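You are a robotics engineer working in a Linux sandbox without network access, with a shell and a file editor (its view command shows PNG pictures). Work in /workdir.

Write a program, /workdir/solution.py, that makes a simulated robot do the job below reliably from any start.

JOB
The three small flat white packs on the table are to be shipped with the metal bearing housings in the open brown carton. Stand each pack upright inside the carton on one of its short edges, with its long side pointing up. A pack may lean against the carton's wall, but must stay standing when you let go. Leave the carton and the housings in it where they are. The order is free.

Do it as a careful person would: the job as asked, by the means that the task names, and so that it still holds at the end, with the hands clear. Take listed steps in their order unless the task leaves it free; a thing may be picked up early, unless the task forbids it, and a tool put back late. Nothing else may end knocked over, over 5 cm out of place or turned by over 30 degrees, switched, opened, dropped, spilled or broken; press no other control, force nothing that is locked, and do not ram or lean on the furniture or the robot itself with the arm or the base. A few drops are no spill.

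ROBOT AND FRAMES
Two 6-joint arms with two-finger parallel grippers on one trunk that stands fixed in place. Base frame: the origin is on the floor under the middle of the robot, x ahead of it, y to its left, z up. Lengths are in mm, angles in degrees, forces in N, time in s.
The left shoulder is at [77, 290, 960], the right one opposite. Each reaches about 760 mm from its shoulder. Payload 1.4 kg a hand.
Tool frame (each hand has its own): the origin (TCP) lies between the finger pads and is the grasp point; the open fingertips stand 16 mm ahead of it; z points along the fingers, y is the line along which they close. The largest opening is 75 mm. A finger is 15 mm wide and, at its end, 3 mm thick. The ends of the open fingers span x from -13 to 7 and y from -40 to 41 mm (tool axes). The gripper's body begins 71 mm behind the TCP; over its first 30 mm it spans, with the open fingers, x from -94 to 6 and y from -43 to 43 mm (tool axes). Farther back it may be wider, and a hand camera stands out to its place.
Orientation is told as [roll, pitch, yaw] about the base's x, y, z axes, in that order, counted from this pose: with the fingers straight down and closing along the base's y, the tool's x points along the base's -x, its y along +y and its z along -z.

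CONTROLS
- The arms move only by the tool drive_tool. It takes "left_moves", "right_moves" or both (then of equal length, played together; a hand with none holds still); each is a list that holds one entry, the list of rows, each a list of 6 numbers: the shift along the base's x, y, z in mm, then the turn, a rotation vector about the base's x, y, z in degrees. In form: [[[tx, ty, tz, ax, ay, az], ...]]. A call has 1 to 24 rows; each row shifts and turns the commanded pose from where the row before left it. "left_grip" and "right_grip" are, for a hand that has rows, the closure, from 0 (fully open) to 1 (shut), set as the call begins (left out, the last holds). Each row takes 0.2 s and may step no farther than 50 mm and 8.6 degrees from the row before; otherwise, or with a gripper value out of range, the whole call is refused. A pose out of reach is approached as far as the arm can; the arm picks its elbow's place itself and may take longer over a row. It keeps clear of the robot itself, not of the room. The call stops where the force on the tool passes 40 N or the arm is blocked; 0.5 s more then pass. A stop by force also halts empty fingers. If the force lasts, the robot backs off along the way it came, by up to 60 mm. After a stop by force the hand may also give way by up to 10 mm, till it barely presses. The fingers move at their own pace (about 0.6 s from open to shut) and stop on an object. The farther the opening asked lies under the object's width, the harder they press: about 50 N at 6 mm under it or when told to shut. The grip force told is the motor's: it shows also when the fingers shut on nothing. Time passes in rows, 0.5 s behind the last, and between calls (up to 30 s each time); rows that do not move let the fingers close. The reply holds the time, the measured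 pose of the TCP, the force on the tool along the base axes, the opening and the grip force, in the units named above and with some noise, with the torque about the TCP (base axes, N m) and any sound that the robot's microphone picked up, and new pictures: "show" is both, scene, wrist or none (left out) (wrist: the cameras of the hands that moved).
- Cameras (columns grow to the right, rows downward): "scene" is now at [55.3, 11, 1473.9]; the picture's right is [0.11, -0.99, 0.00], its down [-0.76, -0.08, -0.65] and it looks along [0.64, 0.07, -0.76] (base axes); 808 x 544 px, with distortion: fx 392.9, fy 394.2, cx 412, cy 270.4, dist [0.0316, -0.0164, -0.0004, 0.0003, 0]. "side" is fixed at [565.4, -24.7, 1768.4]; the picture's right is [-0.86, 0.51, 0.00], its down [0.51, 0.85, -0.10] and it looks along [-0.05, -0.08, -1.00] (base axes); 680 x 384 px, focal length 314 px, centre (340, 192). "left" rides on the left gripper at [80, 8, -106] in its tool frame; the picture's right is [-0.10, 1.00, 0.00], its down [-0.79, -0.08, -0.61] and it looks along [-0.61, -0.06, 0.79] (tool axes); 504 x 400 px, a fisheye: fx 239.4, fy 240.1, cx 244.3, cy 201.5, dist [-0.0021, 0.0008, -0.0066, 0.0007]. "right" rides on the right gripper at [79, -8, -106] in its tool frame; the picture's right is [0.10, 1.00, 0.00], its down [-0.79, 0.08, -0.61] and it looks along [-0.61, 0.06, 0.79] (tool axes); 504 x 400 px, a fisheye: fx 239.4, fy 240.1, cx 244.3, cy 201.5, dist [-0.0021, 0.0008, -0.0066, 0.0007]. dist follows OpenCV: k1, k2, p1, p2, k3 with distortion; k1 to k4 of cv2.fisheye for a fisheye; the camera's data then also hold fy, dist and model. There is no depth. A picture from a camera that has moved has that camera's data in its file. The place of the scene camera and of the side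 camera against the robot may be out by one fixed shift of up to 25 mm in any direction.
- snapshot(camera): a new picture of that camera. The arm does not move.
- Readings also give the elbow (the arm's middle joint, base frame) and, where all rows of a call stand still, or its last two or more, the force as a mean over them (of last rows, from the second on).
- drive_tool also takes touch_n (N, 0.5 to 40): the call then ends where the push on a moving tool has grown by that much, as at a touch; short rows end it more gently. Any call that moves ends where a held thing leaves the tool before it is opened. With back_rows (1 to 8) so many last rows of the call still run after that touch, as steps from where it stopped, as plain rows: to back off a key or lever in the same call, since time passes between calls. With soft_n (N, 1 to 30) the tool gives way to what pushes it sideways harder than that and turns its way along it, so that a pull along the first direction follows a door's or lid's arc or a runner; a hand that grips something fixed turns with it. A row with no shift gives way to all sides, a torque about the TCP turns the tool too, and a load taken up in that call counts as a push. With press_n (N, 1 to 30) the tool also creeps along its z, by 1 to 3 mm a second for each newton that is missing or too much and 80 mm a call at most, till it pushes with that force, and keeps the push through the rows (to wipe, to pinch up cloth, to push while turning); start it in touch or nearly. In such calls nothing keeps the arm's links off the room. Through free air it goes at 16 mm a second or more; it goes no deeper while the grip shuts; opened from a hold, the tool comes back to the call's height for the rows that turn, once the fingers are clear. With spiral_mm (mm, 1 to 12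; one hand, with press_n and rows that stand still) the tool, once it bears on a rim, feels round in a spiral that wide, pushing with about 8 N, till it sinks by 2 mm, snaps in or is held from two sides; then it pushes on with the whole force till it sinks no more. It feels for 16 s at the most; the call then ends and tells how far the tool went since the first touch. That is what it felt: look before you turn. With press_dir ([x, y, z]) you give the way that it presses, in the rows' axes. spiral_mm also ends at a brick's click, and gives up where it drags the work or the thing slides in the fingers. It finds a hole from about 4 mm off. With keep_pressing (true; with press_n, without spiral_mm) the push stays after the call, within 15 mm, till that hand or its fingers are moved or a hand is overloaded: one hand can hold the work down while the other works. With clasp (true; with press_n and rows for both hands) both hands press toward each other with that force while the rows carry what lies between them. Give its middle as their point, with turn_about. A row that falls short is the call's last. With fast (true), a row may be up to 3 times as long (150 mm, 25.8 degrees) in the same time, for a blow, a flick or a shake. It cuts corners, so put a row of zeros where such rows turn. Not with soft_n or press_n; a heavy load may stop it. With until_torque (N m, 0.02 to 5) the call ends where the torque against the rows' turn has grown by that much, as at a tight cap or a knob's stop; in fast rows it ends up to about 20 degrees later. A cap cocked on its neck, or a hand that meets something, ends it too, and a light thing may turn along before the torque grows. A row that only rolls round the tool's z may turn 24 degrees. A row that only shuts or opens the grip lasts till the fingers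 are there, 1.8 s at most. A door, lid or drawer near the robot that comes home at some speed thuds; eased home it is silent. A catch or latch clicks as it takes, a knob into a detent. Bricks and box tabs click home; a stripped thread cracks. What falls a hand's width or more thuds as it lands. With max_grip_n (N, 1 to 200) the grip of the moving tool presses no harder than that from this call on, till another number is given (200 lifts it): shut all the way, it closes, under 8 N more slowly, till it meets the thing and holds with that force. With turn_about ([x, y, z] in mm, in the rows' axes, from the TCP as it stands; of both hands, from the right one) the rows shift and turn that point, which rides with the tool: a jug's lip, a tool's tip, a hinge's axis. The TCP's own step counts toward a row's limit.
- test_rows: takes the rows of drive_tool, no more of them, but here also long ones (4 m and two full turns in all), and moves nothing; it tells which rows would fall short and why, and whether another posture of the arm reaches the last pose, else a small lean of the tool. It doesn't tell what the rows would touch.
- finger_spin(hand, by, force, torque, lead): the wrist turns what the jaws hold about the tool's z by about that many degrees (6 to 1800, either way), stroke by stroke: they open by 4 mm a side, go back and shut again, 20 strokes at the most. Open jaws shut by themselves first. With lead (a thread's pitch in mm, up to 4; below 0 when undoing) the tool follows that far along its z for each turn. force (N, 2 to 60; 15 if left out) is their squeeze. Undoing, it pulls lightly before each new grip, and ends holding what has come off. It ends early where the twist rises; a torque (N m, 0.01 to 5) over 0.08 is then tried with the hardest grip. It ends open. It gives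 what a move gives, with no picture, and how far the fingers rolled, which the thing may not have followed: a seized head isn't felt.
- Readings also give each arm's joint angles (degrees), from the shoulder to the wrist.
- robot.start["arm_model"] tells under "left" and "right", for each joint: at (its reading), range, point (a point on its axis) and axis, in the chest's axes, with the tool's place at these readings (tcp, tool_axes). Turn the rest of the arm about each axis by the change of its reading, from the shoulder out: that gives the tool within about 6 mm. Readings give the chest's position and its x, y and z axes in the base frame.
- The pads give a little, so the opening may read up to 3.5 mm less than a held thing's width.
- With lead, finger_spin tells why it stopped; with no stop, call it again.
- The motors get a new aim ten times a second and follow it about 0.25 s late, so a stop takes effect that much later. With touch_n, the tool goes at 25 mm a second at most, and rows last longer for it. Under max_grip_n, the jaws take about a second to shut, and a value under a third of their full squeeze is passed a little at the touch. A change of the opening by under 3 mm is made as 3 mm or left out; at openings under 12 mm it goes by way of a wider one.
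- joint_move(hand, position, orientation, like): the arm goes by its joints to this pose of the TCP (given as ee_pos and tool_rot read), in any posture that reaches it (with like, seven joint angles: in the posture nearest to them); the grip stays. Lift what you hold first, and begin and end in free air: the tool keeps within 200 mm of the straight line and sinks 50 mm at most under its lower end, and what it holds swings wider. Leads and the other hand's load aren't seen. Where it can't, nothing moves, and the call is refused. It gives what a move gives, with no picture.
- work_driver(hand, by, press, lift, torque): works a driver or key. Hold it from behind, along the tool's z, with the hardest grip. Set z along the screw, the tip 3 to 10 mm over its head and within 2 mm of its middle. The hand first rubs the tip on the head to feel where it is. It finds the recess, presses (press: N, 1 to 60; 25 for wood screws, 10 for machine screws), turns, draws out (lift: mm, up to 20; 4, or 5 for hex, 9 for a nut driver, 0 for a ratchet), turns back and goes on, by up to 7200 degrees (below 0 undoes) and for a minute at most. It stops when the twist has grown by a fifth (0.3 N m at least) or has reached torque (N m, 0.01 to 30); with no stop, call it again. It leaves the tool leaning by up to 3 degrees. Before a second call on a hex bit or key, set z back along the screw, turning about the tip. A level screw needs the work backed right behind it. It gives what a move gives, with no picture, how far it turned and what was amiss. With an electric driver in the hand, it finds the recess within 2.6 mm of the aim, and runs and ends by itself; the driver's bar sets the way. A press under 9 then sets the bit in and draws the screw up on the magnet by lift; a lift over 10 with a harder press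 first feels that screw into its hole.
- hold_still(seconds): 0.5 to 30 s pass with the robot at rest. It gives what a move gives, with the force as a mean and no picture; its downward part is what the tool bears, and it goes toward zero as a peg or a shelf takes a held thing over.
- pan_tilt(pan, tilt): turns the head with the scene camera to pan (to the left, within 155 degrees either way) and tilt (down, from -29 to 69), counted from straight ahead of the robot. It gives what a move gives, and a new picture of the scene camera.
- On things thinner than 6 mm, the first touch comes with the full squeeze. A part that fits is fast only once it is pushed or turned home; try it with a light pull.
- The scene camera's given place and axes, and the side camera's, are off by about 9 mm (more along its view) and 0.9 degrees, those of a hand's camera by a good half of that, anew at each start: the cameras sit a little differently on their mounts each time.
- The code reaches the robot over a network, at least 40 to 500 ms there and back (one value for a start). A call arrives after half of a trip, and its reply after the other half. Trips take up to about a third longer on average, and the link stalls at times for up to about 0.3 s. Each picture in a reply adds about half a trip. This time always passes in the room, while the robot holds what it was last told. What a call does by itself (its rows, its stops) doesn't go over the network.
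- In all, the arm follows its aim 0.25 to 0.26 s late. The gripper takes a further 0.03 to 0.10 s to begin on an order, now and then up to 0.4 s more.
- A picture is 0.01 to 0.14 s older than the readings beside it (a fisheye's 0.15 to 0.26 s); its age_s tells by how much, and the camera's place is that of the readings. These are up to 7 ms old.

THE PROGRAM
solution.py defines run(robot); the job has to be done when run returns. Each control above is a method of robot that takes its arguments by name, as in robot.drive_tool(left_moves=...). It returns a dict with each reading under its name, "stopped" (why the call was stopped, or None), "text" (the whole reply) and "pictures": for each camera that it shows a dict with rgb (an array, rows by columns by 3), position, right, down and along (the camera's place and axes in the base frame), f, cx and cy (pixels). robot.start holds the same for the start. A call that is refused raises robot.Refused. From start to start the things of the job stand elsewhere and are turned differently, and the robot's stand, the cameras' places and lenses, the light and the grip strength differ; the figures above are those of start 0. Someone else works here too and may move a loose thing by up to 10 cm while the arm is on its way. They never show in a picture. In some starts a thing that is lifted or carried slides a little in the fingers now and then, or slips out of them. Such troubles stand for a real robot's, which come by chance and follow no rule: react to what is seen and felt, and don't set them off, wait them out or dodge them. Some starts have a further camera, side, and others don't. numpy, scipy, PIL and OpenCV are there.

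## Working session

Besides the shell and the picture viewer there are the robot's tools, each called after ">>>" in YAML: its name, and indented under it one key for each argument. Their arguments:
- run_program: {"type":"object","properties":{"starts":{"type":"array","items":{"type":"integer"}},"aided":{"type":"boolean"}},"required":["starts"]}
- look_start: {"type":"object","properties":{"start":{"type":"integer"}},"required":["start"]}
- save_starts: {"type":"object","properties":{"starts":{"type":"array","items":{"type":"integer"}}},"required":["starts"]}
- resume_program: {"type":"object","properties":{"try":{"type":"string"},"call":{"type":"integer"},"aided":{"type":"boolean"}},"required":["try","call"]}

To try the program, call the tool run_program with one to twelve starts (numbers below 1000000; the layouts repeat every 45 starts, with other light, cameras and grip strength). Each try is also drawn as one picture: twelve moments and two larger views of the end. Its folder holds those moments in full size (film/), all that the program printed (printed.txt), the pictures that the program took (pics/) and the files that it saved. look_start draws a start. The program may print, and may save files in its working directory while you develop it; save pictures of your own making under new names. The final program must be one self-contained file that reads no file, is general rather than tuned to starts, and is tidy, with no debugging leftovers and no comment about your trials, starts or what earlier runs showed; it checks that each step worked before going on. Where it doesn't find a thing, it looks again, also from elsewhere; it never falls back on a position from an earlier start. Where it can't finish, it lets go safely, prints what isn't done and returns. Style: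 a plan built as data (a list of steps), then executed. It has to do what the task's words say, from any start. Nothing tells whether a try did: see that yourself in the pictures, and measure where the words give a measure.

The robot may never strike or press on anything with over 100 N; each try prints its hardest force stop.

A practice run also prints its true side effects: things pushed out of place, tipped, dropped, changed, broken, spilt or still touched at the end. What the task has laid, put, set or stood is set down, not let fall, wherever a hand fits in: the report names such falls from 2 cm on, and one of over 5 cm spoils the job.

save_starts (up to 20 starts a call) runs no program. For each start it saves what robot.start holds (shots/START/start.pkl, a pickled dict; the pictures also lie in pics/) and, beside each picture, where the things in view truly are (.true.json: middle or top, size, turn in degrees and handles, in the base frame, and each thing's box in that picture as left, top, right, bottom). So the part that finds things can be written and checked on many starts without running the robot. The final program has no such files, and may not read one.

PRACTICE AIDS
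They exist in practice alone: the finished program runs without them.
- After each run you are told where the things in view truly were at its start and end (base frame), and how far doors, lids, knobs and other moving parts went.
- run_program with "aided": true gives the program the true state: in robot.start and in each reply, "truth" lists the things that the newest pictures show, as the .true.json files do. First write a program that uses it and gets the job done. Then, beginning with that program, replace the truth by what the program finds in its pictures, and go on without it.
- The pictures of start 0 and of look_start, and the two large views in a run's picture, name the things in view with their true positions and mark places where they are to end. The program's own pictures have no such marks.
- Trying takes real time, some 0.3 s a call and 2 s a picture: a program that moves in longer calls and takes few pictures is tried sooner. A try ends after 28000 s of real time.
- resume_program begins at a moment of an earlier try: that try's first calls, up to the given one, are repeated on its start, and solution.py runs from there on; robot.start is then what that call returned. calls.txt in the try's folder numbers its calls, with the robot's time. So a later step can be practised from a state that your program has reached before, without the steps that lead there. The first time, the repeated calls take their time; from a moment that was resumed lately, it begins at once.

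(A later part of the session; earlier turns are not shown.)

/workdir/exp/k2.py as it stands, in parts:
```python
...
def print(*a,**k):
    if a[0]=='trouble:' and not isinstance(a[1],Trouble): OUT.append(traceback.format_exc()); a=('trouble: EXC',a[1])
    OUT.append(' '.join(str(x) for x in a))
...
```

View /workdir/v/a.png

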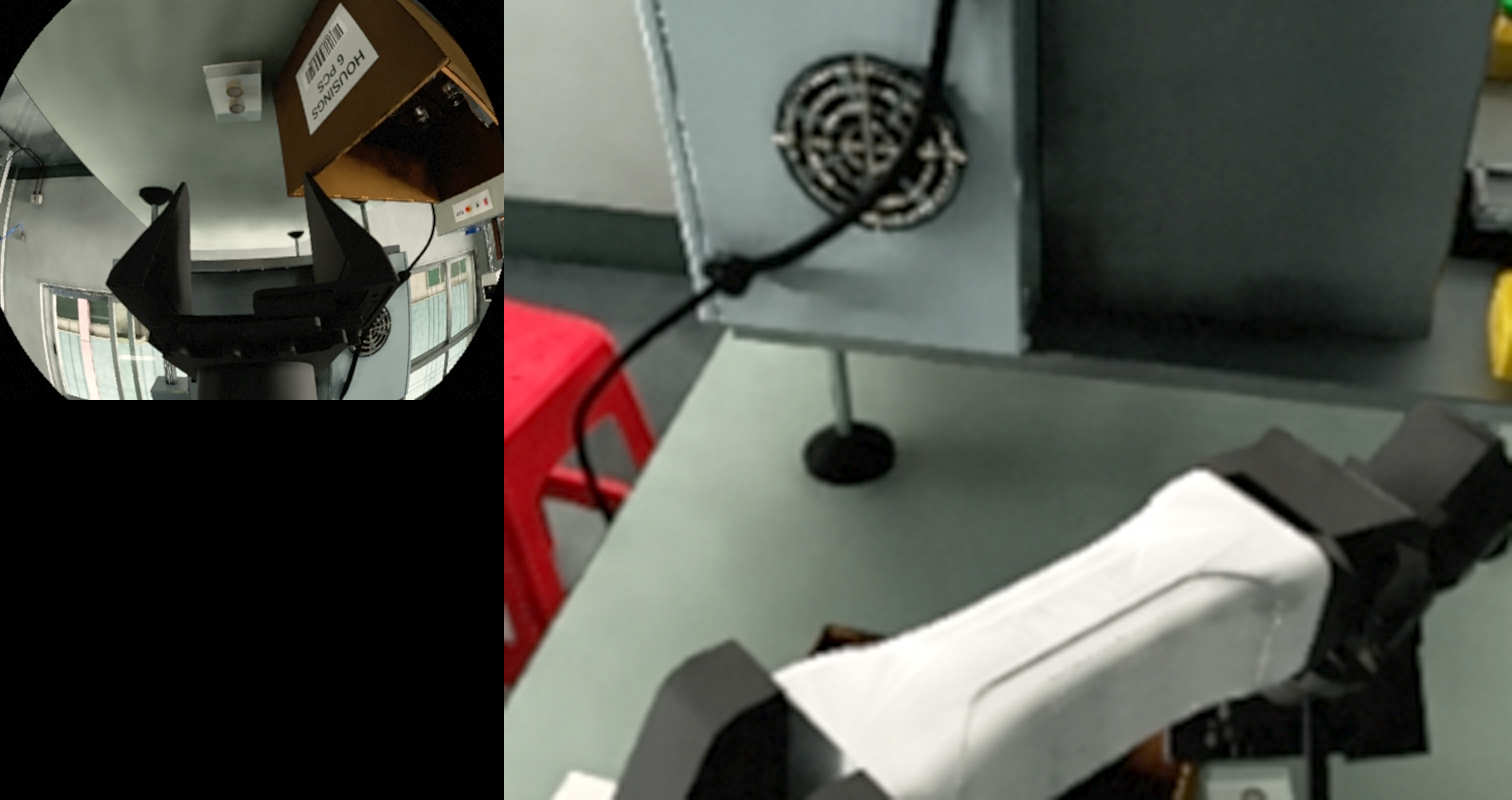

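>>> run_program:
  starts: [368,369,370,371,372]

```text
start 368: the program ran to its end; ended at 340 s after 199 calls; force stops 0; side effects: none; picture: runs/073_start368/film.png
truly, at the start (base frame, mm): blister pack middle [473.0, -223.0, 758.0], turned -61.0 degrees; housing carton top [466.0, -30.0, 753.0], turned -18.0 degrees; blister pack middle [643.0, 218.0, 758.0], turned 25.0 degrees; blister pack middle [481.0, 139.0, 758.0], turned 178.0 degrees; bearing in the bearing housing middle [414.0, 16.0, 776.0], slid to 0.0 (shut 0.0, open 7.0); bearing housing middle [414.0, 16.0, 763.0], turned -18.0 degrees; bearing in the bearing housing middle [393.0, -32.0, 776.0], slid to 0.0 (shut 0.0, open 7.0); bearing housing middle [393.0, -32.0, 763.0], turned -20.0 degrees; bearing in the bearing housing middle [471.0, -3.0, 776.0], slid to 0.0 (shut 0.0, open 7.0); open carton middle [466.0, -30.0, 806.0], turned -18.0 degrees; bearing housing middle [471.0, -3.0, 763.0], turned -18.0 degrees; bearing in the bearing housing middle [460.0, -57.0, 776.0], slid to 0.0 (shut 0.0, open 7.0); roll of hazard tape middle [485.0, 325.0, 774.0], turned -90.0 degrees; bearing housing middle [460.0, -57.0, 763.0], turned -18.0 degrees; bearing in the bearing housing middle [536.0, -21.0, 776.0], slid to 0.0 (shut 0.0, open 7.0); bearing housing middle [536.0, -21.0, 763.0], turned -19.0 degrees
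truly, at the end (base frame, mm): blister pack middle [399.0, -65.0, 788.0], turned 17.0 degrees; housing carton top [466.0, -30.0, 753.0], turned -18.0 degrees; blister pack middle [431.0, 40.0, 788.0], turned 17.0 degrees; blister pack middle [465.0, -89.0, 788.0], turned -163.0 degrees; roll of hazard tape middle [485.0, 325.0, 774.0], turned -90.0 degrees
truly, parts that move: bearing in the bearing housing slides from 0 (shut) to 7 (open) mm: 0 at the start, 0 to 0 on the way, 0 at the end
look for a pack that was lost over the carton
survey the table
orient the left arm
orient the right arm
survey the table
look for hidden packs
confirm that the next place is free
grip the pack with the right hand
turn the pack upright
stand the pack in the carton
check that the pack stands
confirm that the next place is free
grip the pack with the left hand
turn the pack upright
stand the pack in the carton
check that the pack stands
confirm that the next place is free
draw the pack nearer
grip the pack with the right hand
turn the pack upright
stand the pack in the carton
check that the pack stands
check that the pack stands
check that the pack stands
park the left arm
park the right arm

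start 369: the program ran to its end; ended at 413 s after 206 calls; force stops 0; side effects: none; picture: runs/073_start369/film.png
truly, at the start (base frame, mm): blister pack middle [434.0, -185.0, 758.0], turned -161.0 degrees; housing carton top [500.0, 22.0, 753.0], turned 101.0 degrees; blister pack middle [646.0, 175.0, 758.0], turned -66.0 degrees; blister pack middle [492.0, 270.0, 758.0], turned -177.0 degrees; bearing in the bearing housing middle [457.0, 78.0, 776.0], slid to 0.0 (shut 0.0, open 7.0); bearing housing middle [457.0, 78.0, 763.0], turned 100.0 degrees; bearing in the bearing housing middle [515.0, 89.0, 776.0], slid to 0.0 (shut 0.0, open 7.0); bearing housing middle [515.0, 89.0, 763.0], turned 103.0 degrees; open carton middle [500.0, 22.0, 806.0], turned 101.0 degrees; bearing in the bearing housing middle [474.0, 13.0, 776.0], slid to 0.0 (shut 0.0, open 7.0); bearing housing middle [474.0, 13.0, 763.0], turned 102.0 degrees; roll of hazard tape middle [484.0, 375.0, 774.0], turned -90.0 degrees; bearing in the bearing housing middle [526.0, 30.0, 776.0], slid to 0.0 (shut 0.0, open 7.0); bearing housing middle [526.0, 30.0, 763.0], turned 101.0 degrees; bearing in the bearing housing middle [486.0, -46.0, 776.0], slid to 0.0 (shut 0.0, open 7.0); bearing housing middle [486.0, -46.0, 763.0], turned 101.0 degrees
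truly, at the end (base frame, mm): blister pack middle [458.0, -41.0, 788.0], turned -172.0 degrees; housing carton top [500.0, 22.0, 753.0], turned 101.0 degrees; blister pack middle [443.0, 26.0, 788.0], turned 8.0 degrees; blister pack middle [467.0, 112.0, 788.0], turned -172.0 degrees; roll of hazard tape middle [484.0, 375.0, 774.0], turned -90.0 degrees
truly, parts that move: bearing in the bearing housing slides from 0 (shut) to 7 (open) mm: 0 at the start, 0 to 0 on the way, 0 at the end
look for a pack that was lost over the carton
survey the table
orient the left arm
orient the right arm
survey the table
look for hidden packs
confirm that the next place is free
grip the pack with the right hand
trouble: the right hand does not see the pack where it was
look for a pack that was lost over the carton
survey the table
look for hidden packs
confirm that the next place is free
grip the pack with the left hand
turn the pack upright
stand the pack in the carton
check that the pack stands
confirm that the next place is free
grip the pack with the right hand
turn the pack upright
stand the pack in the carton
check that the pack stands
confirm that the next place is free
grip the pack with the left hand
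turn the pack upright
stand the pack in the carton
check that the pack stands
check that the pack stands
check that the pack stands
park the left arm
park the right arm

start 370: the program ran to its end; ended at 515 s after 296 calls; force stops 0; side effects: none; picture: runs/073_start370/film.png
truly, at the start (base frame, mm): blister pack middle [515.0, -207.0, 758.0], turned -128.0 degrees; housing carton top [578.0, -23.0, 753.0], turned 32.0 degrees; blister pack middle [599.0, 211.0, 758.0], turned 168.0 degrees; blister pack middle [494.0, 226.0, 758.0], turned -19.0 degrees; roll of hazard tape middle [431.0, 375.0, 774.0], turned -90.0 degrees; bearing in the bearing housing middle [510.0, -33.0, 776.0], slid to 0.0 (shut 0.0, open 7.0); bearing housing middle [510.0, -33.0, 763.0], turned 32.0 degrees; bearing in the bearing housing middle [561.0, -2.0, 776.0], slid to 0.0 (shut 0.0, open 7.0); bearing housing middle [561.0, -2.0, 763.0], turned 32.0 degrees; open carton middle [578.0, -23.0, 806.0], turned 32.0 degrees; bearing in the bearing housing middle [616.0, 37.0, 776.0], slid to 0.0 (shut 0.0, open 7.0); bearing housing middle [616.0, 37.0, 763.0], turned 31.0 degrees; bearing in the bearing housing middle [533.0, -80.0, 776.0], slid to 0.0 (shut 0.0, open 7.0); bearing housing middle [533.0, -80.0, 763.0], turned 30.0 degrees; bearing in the bearing housing middle [595.0, -45.0, 776.0], slid to 0.0 (shut 0.0, open 7.0); bearing housing middle [595.0, -45.0, 763.0], turned 32.0 degrees
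truly, at the end (base frame, mm): blister pack middle [486.0, -55.0, 788.0], turned 179.0 degrees; housing carton top [578.0, -23.0, 753.0], turned 32.0 degrees; blister pack middle [524.0, 9.0, 788.0], turned 179.0 degrees; blister pack middle [575.0, -89.0, 788.0], turned -1.0 degrees; roll of hazard tape middle [431.0, 375.0, 774.0], turned -90.0 degrees
truly, parts that move: bearing in the bearing housing slides from 0 (shut) to 7 (open) mm: 0 at the start, 0 to 0 on the way, 0 at the end; servo press left start button slides from 0 (shut) to 5 (open) mm: -0 at the start, -0 to -0 on the way, -0 at the end
look for a pack that was lost over the carton
survey the table
orient the left arm
orient the right arm
survey the table
look for hidden packs
confirm that the next place is free
grip the pack with the right hand
turn the pack upright
stand the pack in the carton
check that the pack stands
confirm that the next place is free
draw the pack nearer
grip the pack with the right hand
turn the pack upright
stand the pack in the carton
check that the pack stands
confirm that the next place is free
trouble: a pack stands too near the place that was meant for the next one
look for a pack that was lost over the carton
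survey the table
look for hidden packs
confirm that the next place is free
draw the pack nearer
grip the pack with the right hand
turn the pack upright
trouble: the pack slipped out of the fingers
look for a pack that was lost over the carton
survey the table
look for hidden packs
confirm that the next place is free
grip the pack with the right hand
turn the pack upright
stand the pack in the carton
trouble: the pack does not hang in the fingers as it should
look for a pack that was lost over the carton
survey the table
look for hidden packs
confirm that the next place is free
lay the pack down for the right hand
grip the pack with the right hand
turn the pack upright
stand the pack in the carton
check that the pack stands
check that the pack stands
check that the pack stands
park the left arm
park the right arm

start 371: the program ran to its end; ended at 396 s after 237 calls; force stops 0; side effects: none; picture: runs/073_start371/film.png
truly, at the start (base frame, mm): blister pack middle [636.0, -196.0, 758.0], turned 88.0 degrees; housing carton top [568.0, -21.0, 753.0], turned 20.0 degrees; blister pack middle [760.0, 200.0, 758.0], turned -90.0 degrees; blister pack middle [578.0, 175.0, 758.0], turned 30.0 degrees; bearing in the bearing housing middle [499.0, -17.0, 776.0], slid to 0.0 (shut 0.0, open 7.0); bearing housing middle [499.0, -17.0, 763.0], turned 20.0 degrees; bearing in the bearing housing middle [555.0, 4.0, 776.0], slid to 0.0 (shut 0.0, open 7.0); bearing housing middle [555.0, 4.0, 763.0], turned 20.0 degrees; open carton middle [568.0, -21.0, 806.0], turned 20.0 degrees; roll of hazard tape middle [565.0, 375.0, 774.0], turned -90.0 degrees; bearing in the bearing housing middle [512.0, -68.0, 776.0], slid to 0.0 (shut 0.0,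 open 7.0); bearing housing middle [512.0, -68.0, 763.0], turned 18.0 degrees; bearing in the bearing housing middle [618.0, 30.0, 776.0], slid to 0.0 (shut 0.0, open 7.0); bearing housing middle [618.0, 30.0, 763.0], turned 19.0 degrees; bearing in the bearing housing middle [580.0, -46.0, 776.0], slid to 0.0 (shut 0.0, open 7.0); bearing housing middle [580.0, -46.0, 763.0], turned 20.0 degrees
truly, at the end (base frame, mm): blister pack middle [555.0, -85.0, 788.0], turned -9.0 degrees; housing carton top [568.0, -21.0, 753.0], turned 20.0 degrees; blister pack middle [519.0, 20.0, 788.0], turned -9.0 degrees; blister pack middle [472.0, -35.0, 788.0], turned -9.0 degrees; roll of hazard tape middle [565.0, 375.0, 774.0], turned -90.0 degrees
truly, parts that move: bearing in the bearing housing slides from 0 (shut) to 7 (open) mm: 0 at the start, 0 to 0 on the way, 0 at the end
look for a pack that was lost over the carton
survey the table
orient the left arm
orient the right arm
survey the table
look for hidden packs
confirm that the next place is free
grip the pack with the right hand
turn the pack upright
stand the pack in the carton
check that the pack stands
confirm that the next place is free
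draw the pack nearer
grip the pack with the right hand
turn the pack upright
stand the pack in the carton
check that the pack stands
confirm that the next place is free
draw the pack nearer
grip the pack with the left hand
turn the pack upright
stand the pack in the carton
check that the pack stands
check that the pack stands
check that the pack stands
park the left arm
park the right arm

start 372: the program ran to its end; ended at 342 s after 214 calls; force stops 0; side effects: none; picture: runs/073_start372/film.png
truly, at the start (base frame, mm): blister pack middle [626.0, -180.0, 758.0], turned -102.0 degrees; housing carton top [485.0, 36.0, 753.0], turned 28.0 degrees; blister pack middle [652.0, 314.0, 758.0], turned -132.0 degrees; blister pack middle [467.0, 210.0, 758.0], turned -155.0 degrees; roll of hazard tape middle [450.0, 375.0, 774.0], turned -90.0 degrees; bearing in the bearing housing middle [526.0, 93.0, 776.0], slid to 0.0 (shut 0.0, open 7.0); bearing in the bearing housing middle [469.0, 58.0, 776.0], slid to 0.0 (shut 0.0, open 7.0); bearing housing middle [526.0, 93.0, 763.0], turned 27.0 degrees; bearing housing middle [469.0, 58.0, 763.0], turned 29.0 degrees; bearing in the bearing housing middle [416.0, 30.0, 776.0], slid to 0.0 (shut 0.0, open 7.0); open carton middle [485.0, 36.0, 806.0], turned 28.0 degrees; bearing housing middle [416.0, 30.0, 763.0], turned 28.0 degrees; bearing in the bearing housing middle [500.0, 13.0, 776.0], slid to 0.0 (shut 0.0, open 7.0); bearing in the bearing housing middle [554.0, 41.0, 776.0], slid to 0.0 (shut 0.0, open 7.0); bearing housing middle [500.0, 13.0, 763.0], turned 28.0 degrees; bearing in the bearing housing middle [437.0, -19.0, 776.0], slid to 0.0 (shut 0.0, open 7.0)
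truly, at the end (base frame, mm): blister pack middle [486.0, -28.0, 788.0], turned 151.0 degrees; housing carton top [485.0, 36.0, 753.0], turned 28.0 degrees; blister pack middle [470.0, 90.0, 788.0], turned 151.0 degrees; blister pack middle [402.0, 55.0, 788.0], turned 150.0 degrees; roll of hazard tape middle [450.0, 375.0, 774.0], turned -90.0 degrees
truly, parts that move: bearing in the bearing housing slides from 0 (shut) to 7 (open) mm: 0 at the start, 0 to 0 on the way, 0 at the end; servo press left start button slides from 0 (shut) to 5 (open) mm: -0 at the start, -0 to -0 on the way, -0 at the end
look for a pack that was lost over the carton
survey the table
orient the left arm
orient the right arm
survey the table
look for hidden packs
confirm that the next place is free
grip the pack with the left hand
turn the pack upright
stand the pack in the carton
check that the pack stands
confirm that the next place is free
grip the pack with the right hand
turn the pack upright
stand the pack in the carton
check that the pack stands
confirm that the next place is free
trouble: a pack stands too near the place that was meant for the next one
look for a pack that was lost over the carton
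survey the table
look for hidden packs
confirm that the next place is free
grip the pack with the left hand
turn the pack upright
stand the pack in the carton
check that the pack stands
check that the pack stands
check that the pack stands
park the left arm
park the right arm
```

```bash
cd /workdir; md5sum solution.py final_v17.py; ls runs | tail -6 | tr '\n' ' '
```

```text
4f677fb342f4bb14ea705f1d794a2584  solution.py
4f677fb342f4bb14ea705f1d794a2584  final_v17.py
072_start399 073_start368 073_start369 073_start370 073_start371 073_start372 
```

```bash
cd /workdir && md5sum solution.py final_v17.py && python3 -c "import ast;ast.parse(open('solution.py').read());print('parses')" && wc -l solution.py && grep -nE "open\(|pickle|truth|np\.load|imread|imwrite" solution.py | head
```

```text
4f677fb342f4bb14ea705f1d794a2584  solution.py
4f677fb342f4bb14ea705f1d794a2584  final_v17.py
parses
2366 solution.py
```

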